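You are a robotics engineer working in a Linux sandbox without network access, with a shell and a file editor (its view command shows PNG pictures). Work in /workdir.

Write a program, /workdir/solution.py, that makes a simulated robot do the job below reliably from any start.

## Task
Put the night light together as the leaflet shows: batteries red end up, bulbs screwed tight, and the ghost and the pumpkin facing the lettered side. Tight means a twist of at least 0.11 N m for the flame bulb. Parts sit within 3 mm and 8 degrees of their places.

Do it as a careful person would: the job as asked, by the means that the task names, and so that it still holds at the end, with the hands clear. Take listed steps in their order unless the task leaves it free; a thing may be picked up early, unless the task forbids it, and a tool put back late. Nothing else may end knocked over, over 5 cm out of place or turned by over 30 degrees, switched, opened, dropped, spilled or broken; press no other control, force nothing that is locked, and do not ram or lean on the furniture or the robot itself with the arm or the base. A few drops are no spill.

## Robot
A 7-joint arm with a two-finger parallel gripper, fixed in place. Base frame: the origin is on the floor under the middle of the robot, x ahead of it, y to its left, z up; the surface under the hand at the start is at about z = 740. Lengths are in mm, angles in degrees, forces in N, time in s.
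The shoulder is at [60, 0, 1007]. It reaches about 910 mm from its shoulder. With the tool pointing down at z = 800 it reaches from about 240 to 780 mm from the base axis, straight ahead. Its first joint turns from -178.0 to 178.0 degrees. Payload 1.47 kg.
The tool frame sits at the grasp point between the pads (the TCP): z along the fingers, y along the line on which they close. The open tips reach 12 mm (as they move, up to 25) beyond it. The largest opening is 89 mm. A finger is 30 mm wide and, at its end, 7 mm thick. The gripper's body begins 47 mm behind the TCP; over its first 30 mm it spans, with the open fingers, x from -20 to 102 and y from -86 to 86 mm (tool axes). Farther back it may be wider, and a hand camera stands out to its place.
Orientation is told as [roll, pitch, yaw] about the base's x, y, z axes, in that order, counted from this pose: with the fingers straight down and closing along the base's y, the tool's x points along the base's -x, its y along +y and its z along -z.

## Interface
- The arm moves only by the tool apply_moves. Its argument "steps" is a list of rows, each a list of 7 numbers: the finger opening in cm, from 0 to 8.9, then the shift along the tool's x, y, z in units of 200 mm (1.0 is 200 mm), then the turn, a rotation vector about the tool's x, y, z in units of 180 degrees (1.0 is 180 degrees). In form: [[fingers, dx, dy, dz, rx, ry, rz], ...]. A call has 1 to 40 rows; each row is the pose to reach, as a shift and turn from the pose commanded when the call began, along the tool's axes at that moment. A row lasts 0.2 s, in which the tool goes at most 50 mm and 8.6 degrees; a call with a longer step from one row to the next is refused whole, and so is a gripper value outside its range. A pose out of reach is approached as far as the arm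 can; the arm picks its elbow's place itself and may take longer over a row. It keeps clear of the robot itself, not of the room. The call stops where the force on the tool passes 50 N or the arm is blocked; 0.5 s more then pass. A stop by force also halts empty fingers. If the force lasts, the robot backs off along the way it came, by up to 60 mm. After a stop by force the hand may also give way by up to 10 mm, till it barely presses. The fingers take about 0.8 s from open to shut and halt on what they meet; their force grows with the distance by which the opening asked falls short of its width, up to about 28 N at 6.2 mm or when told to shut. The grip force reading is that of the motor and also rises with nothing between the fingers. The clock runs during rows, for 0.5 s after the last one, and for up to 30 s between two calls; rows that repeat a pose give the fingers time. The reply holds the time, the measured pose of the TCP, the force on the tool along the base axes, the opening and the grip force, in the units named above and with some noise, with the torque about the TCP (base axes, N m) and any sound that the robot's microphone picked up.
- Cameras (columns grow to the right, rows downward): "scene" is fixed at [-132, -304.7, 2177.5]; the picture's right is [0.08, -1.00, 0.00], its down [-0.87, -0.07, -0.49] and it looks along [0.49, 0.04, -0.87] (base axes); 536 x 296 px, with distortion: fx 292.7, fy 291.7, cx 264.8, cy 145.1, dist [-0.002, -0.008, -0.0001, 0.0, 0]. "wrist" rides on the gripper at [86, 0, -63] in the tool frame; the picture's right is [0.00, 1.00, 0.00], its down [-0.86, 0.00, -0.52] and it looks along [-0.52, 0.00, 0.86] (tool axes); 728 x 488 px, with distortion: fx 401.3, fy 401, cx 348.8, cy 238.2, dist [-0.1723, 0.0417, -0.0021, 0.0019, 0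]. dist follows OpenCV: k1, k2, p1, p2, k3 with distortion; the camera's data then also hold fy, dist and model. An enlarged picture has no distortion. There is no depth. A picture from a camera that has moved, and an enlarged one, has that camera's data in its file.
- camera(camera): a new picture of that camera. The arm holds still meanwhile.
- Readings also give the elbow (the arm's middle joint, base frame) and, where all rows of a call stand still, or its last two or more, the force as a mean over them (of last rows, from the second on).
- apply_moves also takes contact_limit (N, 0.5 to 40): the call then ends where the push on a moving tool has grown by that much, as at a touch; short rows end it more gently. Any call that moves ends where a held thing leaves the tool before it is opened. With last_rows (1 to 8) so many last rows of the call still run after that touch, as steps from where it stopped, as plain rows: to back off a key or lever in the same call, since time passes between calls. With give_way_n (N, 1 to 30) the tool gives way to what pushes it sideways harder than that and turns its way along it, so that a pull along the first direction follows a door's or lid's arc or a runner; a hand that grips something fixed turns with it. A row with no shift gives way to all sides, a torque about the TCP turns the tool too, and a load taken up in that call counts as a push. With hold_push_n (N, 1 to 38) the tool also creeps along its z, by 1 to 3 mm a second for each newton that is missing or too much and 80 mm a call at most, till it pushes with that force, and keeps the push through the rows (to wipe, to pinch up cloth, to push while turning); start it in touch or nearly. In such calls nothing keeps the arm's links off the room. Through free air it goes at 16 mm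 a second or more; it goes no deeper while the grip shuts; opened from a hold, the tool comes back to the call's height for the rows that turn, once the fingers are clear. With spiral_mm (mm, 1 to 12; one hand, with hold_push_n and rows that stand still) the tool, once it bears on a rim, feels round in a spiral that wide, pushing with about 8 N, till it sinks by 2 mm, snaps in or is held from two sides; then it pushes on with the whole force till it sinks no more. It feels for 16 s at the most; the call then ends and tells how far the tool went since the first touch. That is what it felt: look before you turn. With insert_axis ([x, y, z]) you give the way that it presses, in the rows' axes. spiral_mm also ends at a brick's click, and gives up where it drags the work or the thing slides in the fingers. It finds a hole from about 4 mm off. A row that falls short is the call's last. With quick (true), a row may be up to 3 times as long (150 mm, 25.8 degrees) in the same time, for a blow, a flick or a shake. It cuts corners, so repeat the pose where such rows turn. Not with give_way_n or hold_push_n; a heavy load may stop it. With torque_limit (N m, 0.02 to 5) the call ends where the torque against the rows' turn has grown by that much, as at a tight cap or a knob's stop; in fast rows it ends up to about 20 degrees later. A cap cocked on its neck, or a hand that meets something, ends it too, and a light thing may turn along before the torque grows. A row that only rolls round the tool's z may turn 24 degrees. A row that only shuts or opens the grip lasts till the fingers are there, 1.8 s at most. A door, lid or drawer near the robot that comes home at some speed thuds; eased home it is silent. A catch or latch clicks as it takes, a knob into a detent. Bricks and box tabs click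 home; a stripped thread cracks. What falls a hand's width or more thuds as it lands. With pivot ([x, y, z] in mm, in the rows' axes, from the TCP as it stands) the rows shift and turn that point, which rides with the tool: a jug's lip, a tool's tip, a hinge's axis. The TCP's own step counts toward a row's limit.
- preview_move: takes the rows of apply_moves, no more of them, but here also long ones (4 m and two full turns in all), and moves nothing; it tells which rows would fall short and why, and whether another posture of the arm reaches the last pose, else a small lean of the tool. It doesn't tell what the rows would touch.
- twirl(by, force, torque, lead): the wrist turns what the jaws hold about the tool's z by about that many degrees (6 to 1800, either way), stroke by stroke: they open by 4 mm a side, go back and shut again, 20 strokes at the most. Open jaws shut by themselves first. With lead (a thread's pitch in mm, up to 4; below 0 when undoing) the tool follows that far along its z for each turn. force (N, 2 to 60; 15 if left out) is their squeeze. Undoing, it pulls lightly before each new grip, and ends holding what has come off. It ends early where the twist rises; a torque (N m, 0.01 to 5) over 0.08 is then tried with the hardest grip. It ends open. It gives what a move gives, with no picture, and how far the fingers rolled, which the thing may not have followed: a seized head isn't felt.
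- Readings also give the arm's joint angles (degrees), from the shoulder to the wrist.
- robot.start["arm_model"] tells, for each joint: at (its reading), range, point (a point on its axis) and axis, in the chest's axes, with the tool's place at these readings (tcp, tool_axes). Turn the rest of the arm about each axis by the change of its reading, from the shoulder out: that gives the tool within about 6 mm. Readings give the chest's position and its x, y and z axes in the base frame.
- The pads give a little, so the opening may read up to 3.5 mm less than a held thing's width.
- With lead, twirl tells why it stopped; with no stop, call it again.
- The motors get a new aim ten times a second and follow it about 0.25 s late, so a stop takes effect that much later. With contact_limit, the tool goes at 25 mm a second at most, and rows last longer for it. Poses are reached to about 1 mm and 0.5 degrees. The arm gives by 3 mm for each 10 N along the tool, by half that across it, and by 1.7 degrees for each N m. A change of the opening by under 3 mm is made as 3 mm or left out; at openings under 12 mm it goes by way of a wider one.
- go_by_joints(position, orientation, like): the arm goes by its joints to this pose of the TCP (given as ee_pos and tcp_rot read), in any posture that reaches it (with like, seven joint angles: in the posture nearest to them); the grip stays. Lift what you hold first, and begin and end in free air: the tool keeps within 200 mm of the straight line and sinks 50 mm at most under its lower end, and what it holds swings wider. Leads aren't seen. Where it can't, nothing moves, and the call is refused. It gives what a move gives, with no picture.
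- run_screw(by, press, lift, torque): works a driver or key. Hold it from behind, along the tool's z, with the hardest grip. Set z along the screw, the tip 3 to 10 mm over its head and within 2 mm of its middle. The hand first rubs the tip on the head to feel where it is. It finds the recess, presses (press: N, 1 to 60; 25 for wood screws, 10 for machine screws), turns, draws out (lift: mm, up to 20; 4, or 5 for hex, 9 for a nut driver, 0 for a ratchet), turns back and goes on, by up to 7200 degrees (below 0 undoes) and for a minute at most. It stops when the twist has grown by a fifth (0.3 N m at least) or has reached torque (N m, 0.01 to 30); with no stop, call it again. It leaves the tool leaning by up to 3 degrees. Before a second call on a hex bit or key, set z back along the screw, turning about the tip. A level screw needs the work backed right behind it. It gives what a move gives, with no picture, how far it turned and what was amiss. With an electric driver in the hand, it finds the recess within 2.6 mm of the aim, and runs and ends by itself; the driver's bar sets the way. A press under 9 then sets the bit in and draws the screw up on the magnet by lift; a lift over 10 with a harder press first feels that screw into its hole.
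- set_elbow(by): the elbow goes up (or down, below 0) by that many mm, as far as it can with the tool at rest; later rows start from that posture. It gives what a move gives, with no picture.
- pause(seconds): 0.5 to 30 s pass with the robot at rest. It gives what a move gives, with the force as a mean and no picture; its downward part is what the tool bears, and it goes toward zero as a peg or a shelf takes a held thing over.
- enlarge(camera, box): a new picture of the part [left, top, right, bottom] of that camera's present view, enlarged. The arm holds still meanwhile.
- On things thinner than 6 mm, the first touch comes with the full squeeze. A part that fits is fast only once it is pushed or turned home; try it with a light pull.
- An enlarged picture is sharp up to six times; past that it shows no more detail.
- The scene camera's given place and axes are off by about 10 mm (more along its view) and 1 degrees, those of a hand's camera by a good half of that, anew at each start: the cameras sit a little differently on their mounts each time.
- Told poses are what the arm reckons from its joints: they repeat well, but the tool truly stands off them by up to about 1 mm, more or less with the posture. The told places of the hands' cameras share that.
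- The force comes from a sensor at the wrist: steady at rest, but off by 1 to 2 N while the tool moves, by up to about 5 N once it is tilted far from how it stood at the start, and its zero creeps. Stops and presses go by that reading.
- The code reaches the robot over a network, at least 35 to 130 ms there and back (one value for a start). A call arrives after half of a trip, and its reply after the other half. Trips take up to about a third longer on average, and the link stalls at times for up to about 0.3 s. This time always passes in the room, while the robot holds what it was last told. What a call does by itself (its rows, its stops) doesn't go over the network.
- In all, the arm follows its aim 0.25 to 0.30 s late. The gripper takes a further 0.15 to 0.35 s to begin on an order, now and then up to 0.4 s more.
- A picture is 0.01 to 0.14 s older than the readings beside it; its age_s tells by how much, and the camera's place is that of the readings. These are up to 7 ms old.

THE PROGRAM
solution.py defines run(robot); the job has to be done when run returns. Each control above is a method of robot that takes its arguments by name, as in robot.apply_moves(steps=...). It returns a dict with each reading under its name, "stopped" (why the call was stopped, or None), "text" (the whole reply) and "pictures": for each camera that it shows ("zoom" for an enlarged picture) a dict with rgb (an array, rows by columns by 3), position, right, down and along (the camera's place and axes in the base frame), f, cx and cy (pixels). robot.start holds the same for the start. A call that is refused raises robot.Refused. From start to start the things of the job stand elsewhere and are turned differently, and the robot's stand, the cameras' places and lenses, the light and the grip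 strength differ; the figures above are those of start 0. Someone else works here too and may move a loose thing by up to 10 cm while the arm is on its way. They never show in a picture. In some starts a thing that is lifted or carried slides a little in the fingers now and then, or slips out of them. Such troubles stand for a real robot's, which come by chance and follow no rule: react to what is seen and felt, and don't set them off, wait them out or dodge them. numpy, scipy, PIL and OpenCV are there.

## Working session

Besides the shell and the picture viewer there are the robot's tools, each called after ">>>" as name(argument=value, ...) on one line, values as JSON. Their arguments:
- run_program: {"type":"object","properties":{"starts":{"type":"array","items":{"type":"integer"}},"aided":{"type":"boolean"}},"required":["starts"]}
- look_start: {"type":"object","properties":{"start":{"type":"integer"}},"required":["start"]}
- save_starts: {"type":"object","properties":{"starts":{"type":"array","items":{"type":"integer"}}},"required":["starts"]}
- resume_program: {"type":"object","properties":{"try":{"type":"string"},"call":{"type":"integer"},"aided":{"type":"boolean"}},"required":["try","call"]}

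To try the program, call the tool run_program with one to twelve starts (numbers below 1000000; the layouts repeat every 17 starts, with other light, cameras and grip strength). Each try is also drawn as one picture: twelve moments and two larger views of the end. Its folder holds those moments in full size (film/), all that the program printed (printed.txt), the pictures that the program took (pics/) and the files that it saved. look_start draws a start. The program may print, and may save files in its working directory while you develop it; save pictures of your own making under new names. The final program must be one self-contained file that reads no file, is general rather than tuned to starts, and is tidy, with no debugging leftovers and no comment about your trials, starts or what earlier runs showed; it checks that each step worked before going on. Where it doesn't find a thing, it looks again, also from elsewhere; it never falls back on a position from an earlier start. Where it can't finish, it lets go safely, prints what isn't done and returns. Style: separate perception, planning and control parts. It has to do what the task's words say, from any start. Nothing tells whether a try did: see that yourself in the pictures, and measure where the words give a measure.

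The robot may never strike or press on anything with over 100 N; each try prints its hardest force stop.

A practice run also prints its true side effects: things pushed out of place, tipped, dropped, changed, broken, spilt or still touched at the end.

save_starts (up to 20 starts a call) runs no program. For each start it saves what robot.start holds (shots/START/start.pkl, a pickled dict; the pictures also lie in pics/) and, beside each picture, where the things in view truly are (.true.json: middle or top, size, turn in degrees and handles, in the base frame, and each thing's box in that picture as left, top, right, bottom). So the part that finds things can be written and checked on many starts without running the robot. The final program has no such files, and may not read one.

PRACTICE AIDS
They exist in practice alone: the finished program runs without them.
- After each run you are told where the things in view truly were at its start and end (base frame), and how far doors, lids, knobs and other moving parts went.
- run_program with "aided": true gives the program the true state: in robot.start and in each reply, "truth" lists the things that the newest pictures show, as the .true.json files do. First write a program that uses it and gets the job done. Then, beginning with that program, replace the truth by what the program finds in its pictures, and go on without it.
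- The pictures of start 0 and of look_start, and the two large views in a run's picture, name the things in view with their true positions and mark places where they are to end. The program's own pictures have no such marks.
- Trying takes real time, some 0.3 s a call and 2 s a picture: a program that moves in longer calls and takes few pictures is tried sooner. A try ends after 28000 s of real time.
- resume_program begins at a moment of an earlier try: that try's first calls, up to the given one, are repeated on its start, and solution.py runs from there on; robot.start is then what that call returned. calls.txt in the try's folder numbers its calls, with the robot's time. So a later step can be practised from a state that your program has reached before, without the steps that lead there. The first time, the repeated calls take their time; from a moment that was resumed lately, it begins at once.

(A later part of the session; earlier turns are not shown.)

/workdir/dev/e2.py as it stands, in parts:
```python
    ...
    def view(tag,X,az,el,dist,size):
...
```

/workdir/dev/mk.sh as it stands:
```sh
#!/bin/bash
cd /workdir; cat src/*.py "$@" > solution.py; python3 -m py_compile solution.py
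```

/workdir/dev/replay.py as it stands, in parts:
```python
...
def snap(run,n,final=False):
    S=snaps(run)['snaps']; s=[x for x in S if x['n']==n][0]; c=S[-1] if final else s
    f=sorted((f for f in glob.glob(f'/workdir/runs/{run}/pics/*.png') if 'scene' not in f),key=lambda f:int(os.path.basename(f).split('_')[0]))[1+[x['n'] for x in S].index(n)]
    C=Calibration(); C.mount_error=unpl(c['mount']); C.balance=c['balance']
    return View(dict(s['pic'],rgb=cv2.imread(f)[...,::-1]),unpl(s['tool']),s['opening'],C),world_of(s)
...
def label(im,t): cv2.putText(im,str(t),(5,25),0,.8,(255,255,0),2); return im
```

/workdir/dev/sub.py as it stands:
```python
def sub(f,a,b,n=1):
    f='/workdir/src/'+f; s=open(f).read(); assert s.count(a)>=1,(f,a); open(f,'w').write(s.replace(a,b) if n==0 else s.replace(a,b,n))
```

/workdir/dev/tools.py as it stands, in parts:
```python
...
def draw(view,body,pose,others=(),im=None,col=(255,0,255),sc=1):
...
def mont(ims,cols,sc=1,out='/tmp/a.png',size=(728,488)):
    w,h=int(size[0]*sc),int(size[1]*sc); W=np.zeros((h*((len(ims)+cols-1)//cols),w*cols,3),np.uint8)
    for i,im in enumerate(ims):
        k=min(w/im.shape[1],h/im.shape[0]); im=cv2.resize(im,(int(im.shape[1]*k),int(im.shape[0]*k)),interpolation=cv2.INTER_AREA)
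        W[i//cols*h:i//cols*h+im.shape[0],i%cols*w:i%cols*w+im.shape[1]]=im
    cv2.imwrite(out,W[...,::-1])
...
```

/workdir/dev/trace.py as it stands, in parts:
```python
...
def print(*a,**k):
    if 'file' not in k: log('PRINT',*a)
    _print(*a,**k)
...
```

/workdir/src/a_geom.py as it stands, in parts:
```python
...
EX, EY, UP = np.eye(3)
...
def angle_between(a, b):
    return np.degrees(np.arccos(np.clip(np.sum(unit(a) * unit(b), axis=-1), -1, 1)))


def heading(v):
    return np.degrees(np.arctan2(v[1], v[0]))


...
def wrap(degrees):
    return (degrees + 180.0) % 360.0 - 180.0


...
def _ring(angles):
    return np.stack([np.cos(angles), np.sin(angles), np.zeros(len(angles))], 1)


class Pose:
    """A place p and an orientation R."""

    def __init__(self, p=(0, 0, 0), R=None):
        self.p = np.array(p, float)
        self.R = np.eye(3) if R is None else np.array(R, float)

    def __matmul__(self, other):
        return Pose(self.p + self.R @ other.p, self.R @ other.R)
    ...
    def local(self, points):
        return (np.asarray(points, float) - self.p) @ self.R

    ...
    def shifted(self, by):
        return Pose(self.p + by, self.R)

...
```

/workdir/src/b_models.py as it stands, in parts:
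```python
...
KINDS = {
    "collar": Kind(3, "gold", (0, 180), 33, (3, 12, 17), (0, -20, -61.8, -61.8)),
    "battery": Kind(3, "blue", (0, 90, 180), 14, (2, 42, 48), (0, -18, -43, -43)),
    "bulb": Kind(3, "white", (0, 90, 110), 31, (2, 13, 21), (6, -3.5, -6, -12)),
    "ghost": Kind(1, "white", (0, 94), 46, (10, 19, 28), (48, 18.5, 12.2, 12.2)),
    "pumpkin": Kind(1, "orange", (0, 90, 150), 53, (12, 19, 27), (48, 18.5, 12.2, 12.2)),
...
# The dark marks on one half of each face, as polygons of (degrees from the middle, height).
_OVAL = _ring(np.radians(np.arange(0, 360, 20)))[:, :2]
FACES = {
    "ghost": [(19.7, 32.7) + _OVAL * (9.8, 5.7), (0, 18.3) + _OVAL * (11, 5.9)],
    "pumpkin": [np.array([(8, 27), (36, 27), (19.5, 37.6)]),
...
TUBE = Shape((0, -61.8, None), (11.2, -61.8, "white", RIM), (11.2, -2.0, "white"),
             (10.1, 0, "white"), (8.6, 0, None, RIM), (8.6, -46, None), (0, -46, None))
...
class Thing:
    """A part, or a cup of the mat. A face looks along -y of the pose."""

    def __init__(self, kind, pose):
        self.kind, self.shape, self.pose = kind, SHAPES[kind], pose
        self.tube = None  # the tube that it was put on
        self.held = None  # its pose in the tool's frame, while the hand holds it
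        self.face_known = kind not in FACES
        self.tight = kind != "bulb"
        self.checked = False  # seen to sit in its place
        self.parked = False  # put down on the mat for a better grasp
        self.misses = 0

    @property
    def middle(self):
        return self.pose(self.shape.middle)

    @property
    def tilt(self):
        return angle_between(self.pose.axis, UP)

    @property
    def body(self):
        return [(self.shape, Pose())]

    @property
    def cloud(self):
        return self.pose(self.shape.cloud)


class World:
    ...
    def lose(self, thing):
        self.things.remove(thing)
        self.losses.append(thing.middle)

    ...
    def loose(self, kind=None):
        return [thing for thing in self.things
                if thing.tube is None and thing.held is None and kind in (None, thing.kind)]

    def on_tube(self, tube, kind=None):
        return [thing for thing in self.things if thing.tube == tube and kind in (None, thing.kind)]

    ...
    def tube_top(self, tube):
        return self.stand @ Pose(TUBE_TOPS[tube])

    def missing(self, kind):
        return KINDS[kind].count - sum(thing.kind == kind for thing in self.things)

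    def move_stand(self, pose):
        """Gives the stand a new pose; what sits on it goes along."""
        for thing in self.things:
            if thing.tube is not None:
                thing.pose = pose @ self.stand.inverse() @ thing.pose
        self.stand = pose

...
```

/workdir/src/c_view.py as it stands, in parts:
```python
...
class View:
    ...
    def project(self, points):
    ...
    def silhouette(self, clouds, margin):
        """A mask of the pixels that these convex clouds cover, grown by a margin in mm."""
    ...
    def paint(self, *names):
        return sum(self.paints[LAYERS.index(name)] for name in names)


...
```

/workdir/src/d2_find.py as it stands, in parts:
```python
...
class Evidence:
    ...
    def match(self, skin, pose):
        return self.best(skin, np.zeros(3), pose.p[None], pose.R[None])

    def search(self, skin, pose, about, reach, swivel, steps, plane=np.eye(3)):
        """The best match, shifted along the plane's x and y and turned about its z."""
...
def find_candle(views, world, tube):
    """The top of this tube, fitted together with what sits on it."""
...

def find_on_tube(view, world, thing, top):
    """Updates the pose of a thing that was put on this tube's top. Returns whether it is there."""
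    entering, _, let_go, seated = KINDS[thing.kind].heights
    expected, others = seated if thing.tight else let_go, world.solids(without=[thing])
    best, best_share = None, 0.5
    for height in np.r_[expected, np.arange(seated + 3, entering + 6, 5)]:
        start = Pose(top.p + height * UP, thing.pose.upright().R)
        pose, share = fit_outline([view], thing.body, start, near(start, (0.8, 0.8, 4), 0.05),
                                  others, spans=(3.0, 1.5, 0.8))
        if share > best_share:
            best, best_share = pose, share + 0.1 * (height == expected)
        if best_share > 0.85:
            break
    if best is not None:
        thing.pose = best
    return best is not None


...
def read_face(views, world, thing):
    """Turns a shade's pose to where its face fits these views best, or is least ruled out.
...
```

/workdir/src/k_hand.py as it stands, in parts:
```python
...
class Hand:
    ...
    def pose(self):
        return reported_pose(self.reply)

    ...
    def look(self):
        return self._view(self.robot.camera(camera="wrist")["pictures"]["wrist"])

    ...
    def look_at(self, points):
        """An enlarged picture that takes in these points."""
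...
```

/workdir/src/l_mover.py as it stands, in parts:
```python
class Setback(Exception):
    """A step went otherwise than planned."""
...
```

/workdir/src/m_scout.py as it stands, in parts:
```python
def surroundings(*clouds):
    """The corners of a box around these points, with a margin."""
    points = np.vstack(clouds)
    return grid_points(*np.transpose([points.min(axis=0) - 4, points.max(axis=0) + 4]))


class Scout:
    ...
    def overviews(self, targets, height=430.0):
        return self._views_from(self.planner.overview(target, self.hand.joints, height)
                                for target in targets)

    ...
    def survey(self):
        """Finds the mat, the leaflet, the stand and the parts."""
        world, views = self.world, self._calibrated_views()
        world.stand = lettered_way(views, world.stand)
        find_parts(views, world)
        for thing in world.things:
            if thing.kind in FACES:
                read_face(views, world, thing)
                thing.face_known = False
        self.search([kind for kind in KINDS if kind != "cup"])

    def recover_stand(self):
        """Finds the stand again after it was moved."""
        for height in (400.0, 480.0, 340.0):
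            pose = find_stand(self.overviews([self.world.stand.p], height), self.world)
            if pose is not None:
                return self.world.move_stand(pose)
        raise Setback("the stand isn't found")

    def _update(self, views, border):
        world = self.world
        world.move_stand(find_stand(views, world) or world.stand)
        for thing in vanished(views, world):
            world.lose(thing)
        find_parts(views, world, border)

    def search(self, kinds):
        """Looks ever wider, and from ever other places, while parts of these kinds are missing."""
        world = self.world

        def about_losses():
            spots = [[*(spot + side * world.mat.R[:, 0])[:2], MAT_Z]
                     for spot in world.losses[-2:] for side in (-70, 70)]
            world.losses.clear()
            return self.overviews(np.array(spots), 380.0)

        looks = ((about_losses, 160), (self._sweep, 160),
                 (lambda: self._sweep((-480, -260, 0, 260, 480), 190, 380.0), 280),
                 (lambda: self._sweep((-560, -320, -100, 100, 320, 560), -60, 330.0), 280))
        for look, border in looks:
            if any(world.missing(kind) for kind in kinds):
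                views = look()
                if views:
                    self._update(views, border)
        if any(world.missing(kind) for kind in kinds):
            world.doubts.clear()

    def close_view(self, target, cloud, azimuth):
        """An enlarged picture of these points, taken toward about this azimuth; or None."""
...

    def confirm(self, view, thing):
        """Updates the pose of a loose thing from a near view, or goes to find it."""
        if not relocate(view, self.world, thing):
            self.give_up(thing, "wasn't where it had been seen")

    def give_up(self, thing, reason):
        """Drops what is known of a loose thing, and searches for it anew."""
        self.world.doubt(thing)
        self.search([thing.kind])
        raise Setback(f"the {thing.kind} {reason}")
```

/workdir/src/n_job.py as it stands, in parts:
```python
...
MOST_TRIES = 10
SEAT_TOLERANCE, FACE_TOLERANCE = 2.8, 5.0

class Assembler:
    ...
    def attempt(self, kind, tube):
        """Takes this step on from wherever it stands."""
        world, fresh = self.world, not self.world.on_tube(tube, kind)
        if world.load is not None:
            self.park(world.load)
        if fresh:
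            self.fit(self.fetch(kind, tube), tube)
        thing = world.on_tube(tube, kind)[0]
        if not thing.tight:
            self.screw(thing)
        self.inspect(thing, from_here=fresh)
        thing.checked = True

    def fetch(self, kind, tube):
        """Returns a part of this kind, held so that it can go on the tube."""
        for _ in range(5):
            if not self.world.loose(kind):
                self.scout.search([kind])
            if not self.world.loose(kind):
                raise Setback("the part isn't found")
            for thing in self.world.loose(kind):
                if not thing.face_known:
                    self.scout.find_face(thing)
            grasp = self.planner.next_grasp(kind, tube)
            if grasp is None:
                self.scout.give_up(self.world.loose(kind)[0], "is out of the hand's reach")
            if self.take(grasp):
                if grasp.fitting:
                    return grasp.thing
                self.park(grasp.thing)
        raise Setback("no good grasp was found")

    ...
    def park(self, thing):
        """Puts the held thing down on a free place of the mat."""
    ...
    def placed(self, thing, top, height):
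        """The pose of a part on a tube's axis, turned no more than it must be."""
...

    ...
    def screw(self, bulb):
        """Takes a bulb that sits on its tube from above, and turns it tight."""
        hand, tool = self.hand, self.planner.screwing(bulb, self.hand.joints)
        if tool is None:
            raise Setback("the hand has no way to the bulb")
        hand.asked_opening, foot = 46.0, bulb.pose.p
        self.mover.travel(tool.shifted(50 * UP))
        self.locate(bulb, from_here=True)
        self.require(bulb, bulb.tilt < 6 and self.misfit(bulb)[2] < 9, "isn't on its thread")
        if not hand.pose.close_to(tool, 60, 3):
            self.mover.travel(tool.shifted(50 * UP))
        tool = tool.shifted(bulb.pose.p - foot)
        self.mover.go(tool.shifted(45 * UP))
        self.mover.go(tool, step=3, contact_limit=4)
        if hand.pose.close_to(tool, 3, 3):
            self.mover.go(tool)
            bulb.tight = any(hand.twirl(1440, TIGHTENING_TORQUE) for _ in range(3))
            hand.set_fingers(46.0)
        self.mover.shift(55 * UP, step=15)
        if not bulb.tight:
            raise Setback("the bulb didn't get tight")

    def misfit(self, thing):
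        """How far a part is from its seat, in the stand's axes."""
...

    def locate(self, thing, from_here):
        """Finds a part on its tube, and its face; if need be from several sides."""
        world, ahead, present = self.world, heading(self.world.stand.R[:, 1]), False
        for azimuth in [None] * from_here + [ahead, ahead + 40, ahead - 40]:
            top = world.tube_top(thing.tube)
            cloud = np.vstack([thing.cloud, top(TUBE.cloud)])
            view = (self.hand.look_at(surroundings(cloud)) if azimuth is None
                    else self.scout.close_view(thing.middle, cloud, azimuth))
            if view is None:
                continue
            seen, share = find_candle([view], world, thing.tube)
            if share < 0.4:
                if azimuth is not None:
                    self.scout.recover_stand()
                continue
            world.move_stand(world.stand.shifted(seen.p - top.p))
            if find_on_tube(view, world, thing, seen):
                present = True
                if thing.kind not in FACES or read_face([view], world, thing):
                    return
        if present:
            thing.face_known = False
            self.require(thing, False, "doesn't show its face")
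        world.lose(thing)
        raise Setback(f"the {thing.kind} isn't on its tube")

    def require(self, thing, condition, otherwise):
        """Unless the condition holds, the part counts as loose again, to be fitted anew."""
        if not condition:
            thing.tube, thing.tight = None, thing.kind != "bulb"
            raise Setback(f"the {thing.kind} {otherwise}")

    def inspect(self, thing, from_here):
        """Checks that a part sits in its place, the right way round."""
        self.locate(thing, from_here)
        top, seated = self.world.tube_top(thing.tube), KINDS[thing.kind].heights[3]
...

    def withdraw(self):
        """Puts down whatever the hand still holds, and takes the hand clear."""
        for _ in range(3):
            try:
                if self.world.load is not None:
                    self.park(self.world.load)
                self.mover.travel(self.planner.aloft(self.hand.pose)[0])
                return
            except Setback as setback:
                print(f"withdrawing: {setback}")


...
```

```bash
cd /workdir; for r in 8 13; do n=$(grep -n "isn't seated" runs/017_start$r/dev.log | head -1 | cut -d: -f1); sed -n "$((n-14)),$((n+14))p" runs/017_start$r/dev.log | cut -c1-170; echo; done; grep -h "on_tube battery" runs/017*/dev.log | cut -c1-120 | head -30; cat /tmp/stress0.txt | grep -v '\[\] '; wc -l /tmp/stress0.txt
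```

```text
 144   286s  candle 1.0 [ 0.5 -0.1  0.9]
 144   286s  on_tube battery True 1.0 [ -0.1   0.1 -42. ] err [ 2.8 -0.   3. ] tilt 1/0
 144   286s STEP battery 2 real 562 cpu 45
 144   286s GRASP battery 2 ('battery', 'fit', 'cost 0.1 skew 0 lean 0 pitch -0', array([511.6, 278.8, 771.8]))
 147   296s  untwist [ -7.8  19.6  44.1 107.2 -15.9  59.7 109.1] [ 30.1  -3.6   1.6 100.1  -0.1  83.2  97.9]
 150   300s  relocate battery True 0.76 [-0.6 -0.1 -0.8] err [ 1.2 -1.4  0.1] tilt 0/0
 154   309s  grip 13.6 20.2 [-0.1 -0.4  0.8] [ 29.6  23.9   2.1 113.7  -0.7  42.5  98.8]
 158   317s  in_hand True 0.98 [-0.9 -0.7 -0.3] 0.6
 158   317s  stand True 0.83 [-0.6 -0.6 -0.7]
 160   318s  in_hand True 1.0 [0.2 0.7 0.1] 0.2
 160   318s  candle 0.67 [0.1 0.2 0.6]
 163   326s  lower True [ -0.5  -0.6 -32. ] [-0.1 -0.3 -0.3] [ -1.9 -18.7 -28.3 149.8 -12.2  47.4 113.7]
 166   329s  candle 0.73 [0.7 0.4 0.7]
 166   329s  on_tube battery True 0.95 [ -0.1  -0.  -48.3] err [ 2.3  0.5 -3.3] tilt 3/0
 166   329s PRINT battery, right tube: the battery isn't seated
 166   329s STEP battery 2 real 628 cpu 48
 166   329s GRASP battery 2 ('battery', 'fit', 'cost 4.9 skew 0 lean 23 pitch 20', array([ 360.3, -172.5,  825.7]))
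 170   346s  untwist [ 29.3 -11.8 -42.7 132.4 -25.8  73.7 -37.5] [-14.3 -13.1   0.4 109.9 -17.6  97.5 -51. ]
 172   348s  relocate battery False 0.37 [0. 0. 0.] err [ 2.3  0.5 -3.3] tilt 3/0
 176   354s  find_stand 2 0.26 None
 176   354s  parts 2 [] missing ['battery']
 179   362s  untwist [  51.3  -20.7 -106.4   98.7    7.9   56.2  -62.2] [-67.4  -7.8   0.7 112.5  32.7  63.5 -78.1]
 188   378s  untwist [ -8.3 -40.8  46.2 134.3  12.6  48.5  32.6] [ 47.2 -26.2   2.3 130.8 -28.1  55.6  63.1]
 190   379s  find_stand 4 0.87 (array([328.4, -99.2, 746.4]), np.float64(-67.5))
 190   379s  parts 4 [] missing ['battery']
 197   393s  untwist [ 25.9 -13.  -37.9 131.6  -3.7  26.  -10. ] [-11.8 -12.9  -1.6 122.7   9.9  38.  -18.8]
 203   401s  find_stand 5 0.0 None
 203   401s  parts 5 [] missing ['battery']
 214   426s  untwist [  6.7 -53.9  41.4 160.8  18.1  39.3  31.7] [ 42.3 -29.4   5.9 133.2 -25.3  55.3  60. ]

  86   189s  lower True [ -0.3   0.1 -62.5] [-0.3 -3.1  1.2] [ 38.1  22.9  -3.  108.3   2.9  48.5 -53.9]
  89   192s  candle 0.97 [ 0.   0.5 -0. ]
  89   192s  on_tube collar True 1.0 [ -0.3  -0.5 -61.4] err [-0.3  0.1  0.9] tilt 0/0
  89   192s STEP battery 0 real 377 cpu 38
  89   192s GRASP battery 0 ('battery', 'fit', 'cost 0.1 skew 0 lean 0 pitch 0', array([328.6, 424.3, 771.2]))
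  93   201s  relocate battery True 0.78 [-0.  -0.  -0.1] err [-0.4 -0.6  0.1] tilt 0/0
  97   209s  grip 13.7 18.8 [ 0.4 -0.4  0.7] [ 61.7  19.6  -4.2 120.5   2.4  40.1  69.2]
 101   214s  in_hand True 0.82 [ 1.1  0.3 -0.6] 0.9
 101   214s  stand True 0.88 [ 1.4 -0.3  0.3]
 103   215s  in_hand True 0.97 [ 0.4  0.5 -0.8] 0.9
 103   215s  candle 0.95 [-0.2 -0.3  0.3]
 106   222s  lower True [ -0.1   0.6 -30.8] [ 0.2  0.2 -0.2] [ 43.5  29.6 -17.5  93.1   8.3  59.8  65.4]
 109   225s  candle 0.99 [-0.6 -0.1  0.6]
 109   225s  on_tube battery True 0.91 [  0.    0.1 -39.4] err [-0.2 -1.4  6.1] tilt 2/0
 109   225s PRINT battery, left tube: the battery isn't seated
 109   225s STEP battery 0 real 421 cpu 41
 109   225s GRASP battery 0 ('battery', 'fit', 'cost 4.3 skew 0 lean 2 pitch -0', array([576.8, 280.6, 835.1]))
 112   234s  relocate battery True 0.94 [-0.2  0.4 -0.3] err [-1.9  0.5  5.7] tilt 3/0
 118   245s PRINT battery, left tube: the fingers missed the battery
 118   245s STEP battery 0 real 440 cpu 42
 118   245s GRASP battery 0 ('battery', 'fit', 'cost 4.4 skew 0 lean 3 pitch 0', array([575.1, 282.5, 834.7]))
 121   253s  relocate battery True 0.88 [ 0.1 -0.3  0.2] err [-0.1 -1.5  5.9] tilt 2/0
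 127   264s PRINT battery, left tube: the fingers missed the battery
 127   264s STEP battery 0 real 461 cpu 44
 127   264s GRASP battery 0 ('battery', 'fit', 'cost 4.3 skew 0 lean 2 pitch -0', array([576.9, 280.5, 834.9]))
 130   272s  relocate battery True 0.91 [-0.6  0.2 -0.8] err [-1.4  0.2  5.1] tilt 3/0
 136   283s PRINT battery, left tube: the fingers missed the battery
 136   283s STEP battery 0 real 484 cpu 45
 136   283s GRASP battery 0 ('battery', 'fit', 'cost 4.5 skew 0 lean 3 pitch 0', array([574.6, 282.2, 834.1]))

 116   248s  on_tube battery True 0.98 [ -0.2   0.1 -42. ] err [-0.1  0.5  2.7] tilt 1/0
 135   282s  on_tube battery True 0.97 [  0.3  -0.1 -44.5] err [-1.1  1.4  0.3] tilt 1/0
 174   381s  on_tube battery True 0.97 [ -0.2   0.  -43.4] err [-0.  -1.5  0.4] tilt 2/0
 109   225s  on_tube battery True 0.91 [  0.    0.1 -39.4] err [-0.2 -1.4  6.1] tilt 2/0
 121   256s  on_tube battery True 0.99 [  0.2   0.  -41.8] err [-0.2  3.4  3. ] tilt 1/0
 145   295s  on_tube battery True 0.89 [  0.1   0.  -42.3] err [-1.6  2.8  3. ] tilt 0/0
 183   380s  on_tube battery True 0.98 [ -0.1   0.2 -42.9] err [-2.1  1.2  0.7] tilt 1/0
 150   276s  on_tube battery True 0.99 [  0.1   0.3 -41.7] err [0.2 0.3 2.4] tilt 1/0
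 170   314s  on_tube battery True 0.96 [ -0.3   0.2 -42. ] err [-0.1  1.2  2.8] tilt 2/0
 188   348s  on_tube battery True 0.97 [  0.    0.2 -42.1] err [0.3 1.3 1.7] tilt 2/0
 108   229s  on_tube battery True 1.0 [ -0.4   0.  -42.5] err [ 3.  -1.2  3.7] tilt 2/0
 140   281s  on_tube battery True 0.9 [  0.1  -0.1 -42.3] err [ 1.9 -0.6  2.8] tilt 1/0
 179   365s  on_tube battery True 1.0 [  0.1   0.1 -43.8] err [ 0.8 -0.4  0.9] tilt 1/0
 144   286s  on_tube battery True 1.0 [ -0.1   0.1 -42. ] err [ 2.8 -0.   3. ] tilt 1/0
 166   329s  on_tube battery True 0.95 [ -0.1  -0.  -48.3] err [ 2.3  0.5 -3.3] tilt 3/0
 771  1178s  on_tube battery True 1.0 [ -0.1   0.  -41.7] err [ 1.5 -0.6  2. ] tilt 2/0
3 ['bulb1:bulb park c7 s-15 4s'] 14s
6 ['STUCK bulb1 [([408.0, 192.0], 890, 90)]'] 26s
20 ['bulb1:bulb park c13 s-30 2s'] 11s
34 ['bulb1:bulb park c11 s0 6s'] 18s
43 ['bulb2:bulb park c5 s-15 20s'] 30s
49 ['battery1:battery park c10 s30 14s'] 25s
55 ['bulb1:bulb park c9 s0 14s'] 23s
80 ['bulb1:ghost park c1 s0 5s', 'bulb1:bulb park c15 s30 3s'] 23s
87 ['bulb1:bulb park c8 s-15 9s'] 33s
87 /tmp/stress0.txt
```

```bash
cd /workdir; export OMP_NUM_THREADS=1 OPENBLAS_NUM_THREADS=1; cat > /tmp/t.py <<'EOF'
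exec(open('/workdir/dev/replay.py').read())
ims=[]
for r,n in (('017_start13',109),('017_start8',166),('017_start8',144),('017_start4',108),('017_start11',174),('017_start14',183)):
    v,W=snap(r,n); t=[x for x in W.things if x.kind=='battery' and x.tube is not None and not x.checked][0]
    top,q=find_candle([v],W,t.tube); find_on_tube(v,W,t,top); print(v.size,v.f,90-angle_between(v.eye-top.p,UP),np.linalg.norm(v.eye-top.p),top.local(t.pose.p))
    im=draw(v,t.body,t.pose,[(TUBE,top)],sc=2); u=v.project(top.p).astype(int); x,y=np.clip(u*2-[240,160],0,None); ims.append(label(im[y:y+320,x:x+480].copy(),f'{r[9:]} {n}'))
mont(ims,3,0.62)
EOF
python3 /tmp/t.py
```

```text
[728 485] [1398.3 1398.3] 63.69051257010362 179.86900119890186 [  0.03   0.07 -39.55]
[728 485] [1356.8 1356.8] 61.3995972404606 180.48002674867124 [  0.03   0.07 -49.14]
[728 485] [1502.3 1502.3] 62.22248026712669 181.27337433028458 [ -0.08   0.09 -41.96]
[728 485] [1441. 1441.] 64.02760687529222 178.4456592022687 [ -0.15   0.04 -38.58]
[728 485] [963.6 963.6] 28.520144367168363 169.42122240202596 [ -0.18   0.03 -43.46]
[728 485] [1088.8 1088.8] 35.27582324605605 181.81160328779424 [ -0.17   0.15 -42.94]
```

View /tmp/a.png

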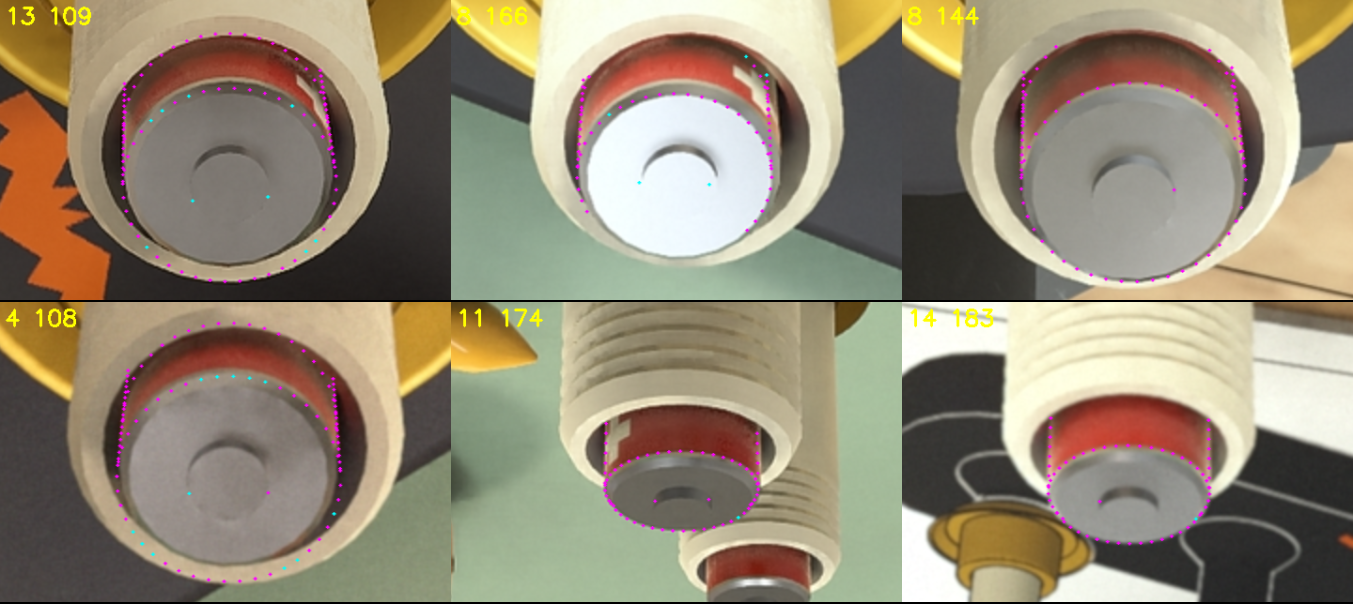

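```bash
cd /workdir; export OMP_NUM_THREADS=1 OPENBLAS_NUM_THREADS=1; cat > /tmp/ed.py <<'EOF'
exec(open('/workdir/dev/sub.py').read())
sub('d2_find.py','''def find_on_tube(view, world, thing, top):
    """Updates the pose of a thing that was put on this tube's top. Returns whether it is there."""
    entering, _, let_go, seated = KINDS[thing.kind].heights
''','''def painted_area(view, paint, cloud):
    """The area in square mm that this paint covers within the silhouette of a cloud."""
    pixel = np.linalg.norm(cloud.mean(axis=0) - view.eye) / view.f[0]
    return view.paint(paint)[view.silhouette([cloud], 0.0)].sum() * pixel ** 2


def find_on_tube(view, world, thing, top):
    """Updates the pose of a thing that was put on this tube's top. Returns whether it is there."""
    entering, _, let_go, seated = KINDS[thing.kind].heights
    if thing.kind == "battery":
        mouth = top(8.5 * np.vstack([CIRCLE, CIRCLE + 0.7 * UP]))
        if painted_area(view, "blue", mouth) < 12:  # seated, it shows nothing but its red end
            thing.pose = top.shifted(seated * UP)
            return painted_area(view, "red", mouth) > 6
''')
sub('a_geom.py','''class Pose:''','''CIRCLE = _ring(np.radians(np.arange(0, 360, 20)))


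class Pose:''')
sub('b_models.py','''_OVAL = _ring(np.radians(np.arange(0, 360, 20)))[:, :2]
FACES = {
    "ghost": [(19.7, 32.7) + _OVAL * (9.8, 5.7), (0, 18.3) + _OVAL * (11, 5.9)],''','''FACES = {
    "ghost": [(19.7, 32.7) + CIRCLE[:, :2] * (9.8, 5.7), (0, 18.3) + CIRCLE[:, :2] * (11, 5.9)],''')
EOF
python3 /tmp/ed.py; cat > /tmp/t.py <<'EOF'
exec(open('/workdir/dev/replay.py').read())
import re
_fo=fit_outline; SH=[]
def fit_outline(*a,**k):
    r=_fo(*a,**k); SH.append(r[1]); return r
for r in ['017_start4','017_start11','017_start14','017_start2','017_start8','015_start1','014_start10'][int(sys.argv[1])::2]:
    L=open(f'/workdir/runs/{r}/dev.log').read().split('\n'); o={}
    for l in L:
        m=re.match(r'\s*(\d+).* on_tube (collar|battery|bulb) (\w+) (\S+)',l)
        if not m: continue
        n=int(m[1]); v,W=snap(r,n); t=[x for x in W.things if x.kind==m[2] and x.tube is not None and not x.checked][0]
        top,q=find_candle([v],W,t.tube); mouth=top(8.5*np.vstack([CIRCLE,CIRCLE+.7*UP]))
        if m[2]!='bulb': o.setdefault(m[2],[]).append('%.0f/%.0f'%(painted_area(v,'red',mouth),painted_area(v,'blue',mouth)))
        t.checked=True
        for k in {'collar':[],'battery':['bulb'],'bulb':[['ghost','pumpkin','corn'][t.tube]]}[m[2]]:
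            x=Thing(k,top); x.tube=t.tube; W.things.append(x); SH.clear(); ok=find_on_tube(v,W,x,top); o.setdefault('absent '+k[:4] if k=='bulb' else 'absent shade',[]).append('%.2f'%max(SH))
    print(r,o,flush=True)
EOF
(python3 /tmp/t.py 0 & python3 /tmp/t.py 1; wait) | tr -d "'"
```

```text
017_start11 {collar: [4/2, 8/2, 6/1], battery: [35/2, 28/1, 53/1], absent bulb: [0.12, 0.18, 0.45], absent shade: [0.26, 0.22, 0.20, 0.19, 0.11, 0.15]}
017_start4 {collar: [8/2, 8/3, 8/2], battery: [30/1, 20/2, 58/0], absent bulb: [0.17, 0.16, 0.94], absent shade: [0.27, 0.22, 0.19, 0.18, 0.10, 0.09]}
017_start14 {collar: [5/2, 8/1, 7/1], battery: [30/1, 31/1, 61/0], absent bulb: [0.16, 0.16, 0.51], absent shade: [0.29, 0.26, 0.17, 0.18, 0.12, 0.09]}
017_start2 {collar: [6/1, 6/1, 8/2], battery: [36/1, 28/1, 24/0], absent bulb: [0.15, 0.16, 0.32], absent shade: [0.21, 0.18, 0.21, 0.21, 0.18, 0.14]}
017_start8 {collar: [4/1, 5/1, 2/0], battery: [31/0, 29/1, 22/1], absent bulb: [0.20, 0.14, 0.25], absent shade: [0.33, 0.32, 0.19, 0.13]}
015_start1 {collar: [8/2, 6/2, 8/2], battery: [38/1, 22/1, 27/1], absent bulb: [0.19, 0.18, 0.24], absent shade: [0.26, 0.24, 0.19, 0.45, 0.12, 0.15]}
014_start10 {collar: [4/1, 5/2, 8/2], battery: [30/1, 26/1, 28/1], absent bulb: [0.16, 0.16, 0.21], absent shade: [0.28, 0.31, 0.19, 0.16, 0.16, 0.11]}
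```

```bash
cd /workdir; export OMP_NUM_THREADS=1 OPENBLAS_NUM_THREADS=1; sed -i 's/return view.paint(paint)\[view.silhouette(\[cloud\], 0.0)\].sum() \* pixel \*\* 2/return np.sum(view.paint(paint)[view.silhouette([cloud], 0.0)] > 0.8) * pixel ** 2/' src/d2_find.py; sed -i "s/^        t.checked=True/        continue/" /tmp/t.py;  (python3 /tmp/t.py 0 & python3 /tmp/t.py 1; wait) | tr -d "'"; grep -h -E "PRINT|PARK" runs/017_start{4,11,14,2}/dev.log | cut -c1-150; grep -A12 "GRASP ghost 0 ('ghost', 'fit'" runs/017_start14/dev.log | cut -c1-150
```

```text
017_start4 {collar: [0/0, 0/0, 0/0], battery: [23/0, 14/0, 57/0]}
017_start11 {collar: [0/0, 0/0, 1/0], battery: [23/0, 23/0, 51/0]}
017_start14 {collar: [0/0, 0/0, 0/0], battery: [22/0, 24/0, 58/0]}
017_start2 {collar: [0/0, 0/0, 0/0], battery: [25/0, 19/0, 20/0]}
017_start8 {collar: [0/0, 0/0, 0/0], battery: [21/0, 25/0, 16/0]}
015_start1 {collar: [0/0, 0/0, 0/0], battery: [29/0, 16/0, 23/0]}
014_start10 {collar: [0/0, 0/0, 0/0], battery: [21/0, 19/0, 17/0]}
 140   281s GRASP battery 1 ('battery', 'PARK', 'cost 3.3 skew 0 lean 3 pitch -90', array([646.9, 176.5, 747. ]))
 374   980s PRINT The night light is put together.
 135   282s GRASP battery 1 ('battery', 'PARK', 'cost 8.4 skew 15 lean 8 pitch 90', array([541.8, 433. , 747.4]))
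 238   675s GRASP bulb 1 ('bulb', 'PARK', 'cost 3.2 skew 0 lean 10 pitch -100', array([808.1, 170.2, 755.6]))
 377  1064s PRINT The night light is put together.
 145   295s GRASP battery 1 ('battery', 'PARK', 'cost 3.1 skew 0 lean 2 pitch -90', array([499.8, 531.4, 746.2]))
 250   680s GRASP bulb 1 ('bulb', 'PARK', 'cost 3.0 skew 0 lean 1 pitch -90', array([ 752.9, -114.2,  762.1]))
 382  1043s PRINT The night light is put together.
 398   997s PRINT The night light is put together.
 303   876s GRASP ghost 0 ('ghost', 'fit', 'cost 6.0 skew 0 lean 30 pitch 30', array([879.9, 121.7, 777.6]))
 308   892s  relocate ghost True 0.96 [-0.5 -1.2 -1.8] err [-2.6  2.3 -0.2] tilt 0/0 yaw -0
 312   900s  grip 46.1 22.5 [0.2 0.3 0. ] [ 11.8  73.6 -11.1  43.7  27.8  35.5 151.4]
 318   919s  in_hand True 0.82 [-0.6  0.1  1.8] 1.7
 318   919s  face ghost True 7 err [-1.1  3.1 -0.5] tilt 2/2 yaw -2
 318   919s  stand True 0.84 [ 0.7  0.7 -0.2]
 320   921s  in_hand True 0.84 [ 0.2 -0.2  0.6] 0.3
 320   921s  face ghost True -1 err [-0.1  3.1 -0.5] tilt 0/1 yaw -4
 320   921s  candle 0.82 [ 0.2 -0.4 -1.1]
 323   930s  lower True [ 0.9  0.  12.1] [0.6 2.6 0.9] [ 26.2  49.1   5.9  58.9 -30.   86.3 -55.6]
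 326   933s  candle 0.73 [ 0.3 -0.1  0. ]
 326   933s  on_tube ghost True 0.97 [ 0.7  0.4 11.6] err [-0.5  3.1  0.6] tilt 1/0 yaw -4
 326   933s  face ghost True 2 err [-0.5  3.1  0.6] tilt 1/0 yaw -2
```

```bash
cd /workdir; cat > /tmp/ed.py <<'EOF'
exec(open('/workdir/dev/sub.py').read())
sub('d2_find.py','painted_area(view, "blue", mouth) < 12:','painted_area(view, "blue", mouth) < 8:')
sub('d2_find.py','painted_area(view, "red", mouth) > 6','painted_area(view, "red", mouth) > 4')
sub('n_job.py','SEAT_TOLERANCE, FACE_TOLERANCE = 2.8, 5.0','SEAT_TOLERANCE, FACE_TOLERANCE = 2.8, 4.5')
sub('n_job.py','''        world, fresh = self.world, not self.world.on_tube(tube, kind)
        if world.load is not None:
            self.park(world.load)
        if fresh:
''','''        world = self.world
        if world.load is not None:
            self.park(world.load)
        if world.missing(kind) and not world.on_tube(tube, kind):
            self.look_on_tube(kind, tube)
        fresh = not world.on_tube(tube, kind)
        if fresh:
''')
sub('n_job.py','''    def fetch(self, kind, tube):
        """Returns a part of this kind, held so that it can go on the tube."""
        for _ in range(5):
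            if not self.world.loose(kind):
                self.scout.search([kind])
''','''    def look_on_tube(self, kind, tube):
        """A part that is missing may have slipped onto its tube."""
        thing = Thing(kind, self.world.tube_top(tube).shifted(KINDS[kind].heights[2] * UP))
        thing.tube = tube
        self.world.things.append(thing)
        try:
            present = self.scout.find_on_stand(thing, sides=(0,))
        finally:
            self.world.things.remove(thing)
        if present:
            self.world.things.append(thing)

    def fetch(self, kind, tube):
        """Returns a part of this kind, held so that it can go on the tube."""
        for _ in range(5):
            if self.world.losses or not self.world.loose(kind):
                self.scout.search([kind])
''')
s=open('/workdir/src/n_job.py').read()
a=s.index('    def locate('); b=s.index('    def withdraw(')
s=s[:a]+'''    def locate(self, thing, from_here):
        """Finds a part on its tube; if need be from several sides."""
        if not self.scout.find_on_stand(thing, [None] * from_here + [0, 40, -40]):
            self.world.lose(thing)
            raise Setback(f"the {thing.kind} isn't on its tube")

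    def take_back(self, thing, fault):
        """Counts a part as loose again, to be fitted anew."""
        thing.tube, thing.tight = None, thing.kind != "bulb"
        raise Setback(f"the {thing.kind} {fault}")

    def fault(self, thing):
        """What is wrong with how a part sits on its tube, or None."""
        askew = wrap(heading(thing.pose.R[:, 1]) - heading(self.world.stand.R[:, 1]))
        if np.linalg.norm(self.misfit(thing)) > SEAT_TOLERANCE or thing.tilt > 6:
            return "isn't seated"
        if not thing.face_known:
            return "doesn't show its face"
        if thing.kind in FACES and abs(askew) > FACE_TOLERANCE:
            return f"is turned by {askew:.0f} degrees"
        return None

    def inspect(self, thing, from_here):
        """Checks that a part sits in its place, the right way round. A fault gets a second look."""
        self.locate(thing, from_here)
        if from_here and self.fault(thing):
            self.locate(thing, from_here=False)
        if self.fault(thing) and thing.kind == "bulb":
            thing.tight = False
            raise Setback("the bulb isn't screwed home")
        if self.fault(thing):
            self.take_back(thing, self.fault(thing))
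        thing.pose = self.placed(thing, self.world.tube_top(thing.tube), KINDS[thing.kind].heights[3])

'''+s[b:]
s=s.replace('''        self.require(bulb, bulb.tilt < 6 and self.misfit(bulb)[2] < 9, "isn't on its thread")
''','''        if bulb.tilt > 6 or self.misfit(bulb)[2] > 9:
            self.take_back(bulb, "isn't on its thread")
''')
open('/workdir/src/n_job.py','w').write(s)
sub('m_scout.py','''    def confirm(self, view, thing):''','''    def find_on_stand(self, thing, sides):
        """Looks for a part on its tube, and for its face. Returns whether the part is there.

        The sides count from the lettered one; None is the place where the camera is now.
        """
        world, present = self.world, False
        for side in sides:
            top = world.tube_top(thing.tube)
            cloud = np.vstack([thing.cloud, top(TUBE.cloud)])
            view = (self.hand.look_at(surroundings(cloud)) if side is None
                    else self.close_view(thing.middle, cloud, heading(top.R[:, 1]) + side))
            if view is None:
                continue
            seen, share = find_candle([view], world, thing.tube)
            if share < 0.4:
                if side is not None:
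                    self.recover_stand()
                continue
            world.move_stand(world.stand.shifted(seen.p - top.p))
            if find_on_tube(view, world, thing, seen):
                present = True
                if thing.kind not in FACES or read_face([view], world, thing):
                    return True
        thing.face_known = thing.kind not in FACES
        return present

    def confirm(self, view, thing):''')
sub('m_scout.py','''            world.losses.clear()
            return self.overviews(np.array(spots), 380.0)
''','''            return self.overviews(np.array(spots), 380.0)
''')
sub('m_scout.py','''        if any(world.missing(kind) for kind in kinds):
            world.doubts.clear()
''','''        world.losses.clear()
        if any(world.missing(kind) for kind in kinds):
            world.doubts.clear()
''')
EOF
python3 /tmp/ed.py; dev/mk.sh dev/trace.py; sed -n '/def take(/,/def check_grip/p' src/n_job.py
```

```text
    def take(self, grasp):
        """Looks at a thing from above and lifts it. Returns False if it calls for a new plan."""
        thing, planned, world = grasp.thing, grasp.tool, self.world
        self.hand.asked_opening = grasp.opening
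        self.mover.travel(planned.shifted(HOVER * approach(planned)))
        view = self.hand.look()
        self.scout.confirm(view, thing)
        gone = vanished([view], world)
        for other in gone:
            world.lose(other)
        self.scout.search([other.kind for other in gone])
        if gone or not grasp.tool.close_to(planned, 7, 10):
            return False
        rise = 110 if world.perched(thing) else 50
        self.mover.grip(grasp)
        self.mover.shift(rise * UP, step=15)
        return True

    def check_grip(self, view, thing):
```

```bash
cd /workdir; cat > /tmp/ed.py <<'EOF'
exec(open('/workdir/dev/sub.py').read())
sub('m_scout.py','self.search([kind for kind in KINDS if kind != "cup"])','self.search()')
sub('m_scout.py','''    def search(self, kinds):
        """Looks ever wider, and from ever other places, while parts of these kinds are missing."""
        world = self.world
''','''    def search(self):
        """Looks ever wider, and from ever other places, while parts are missing."""
        world = self.world
''')
sub('m_scout.py','''            if any(world.missing(kind) for kind in kinds):
                views = look()
                if views:
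                    self._update(views, border)
        world.losses.clear()
        if any(world.missing(kind) for kind in kinds):
            world.doubts.clear()
''','''            views = [] if world.complete else look()
            if views:
                self._update(views, border)
        world.losses.clear()
        if not world.complete:
            world.doubts.clear()
''')
sub('m_scout.py','self.search([thing.kind])','self.search()')
sub('n_job.py','self.scout.search([kind])','self.scout.search()')
sub('n_job.py','''        self.scout.search([other.kind for other in gone])
''','')
sub('b_models.py','''    def move_stand(self, pose):''','''    @property
    def complete(self):
        return not any(self.missing(kind) for kind in KINDS if kind != "cup")

    def move_stand(self, pose):''')
EOF
python3 /tmp/ed.py; grep -n "search(" src/m_scout.py src/n_job.py; dev/mk.sh dev/trace.py
```

```text
src/m_scout.py:80:        self.search()
src/m_scout.py:97:    def search(self):
src/m_scout.py:173:        self.search()
src/n_job.py:81:                self.scout.search()
```

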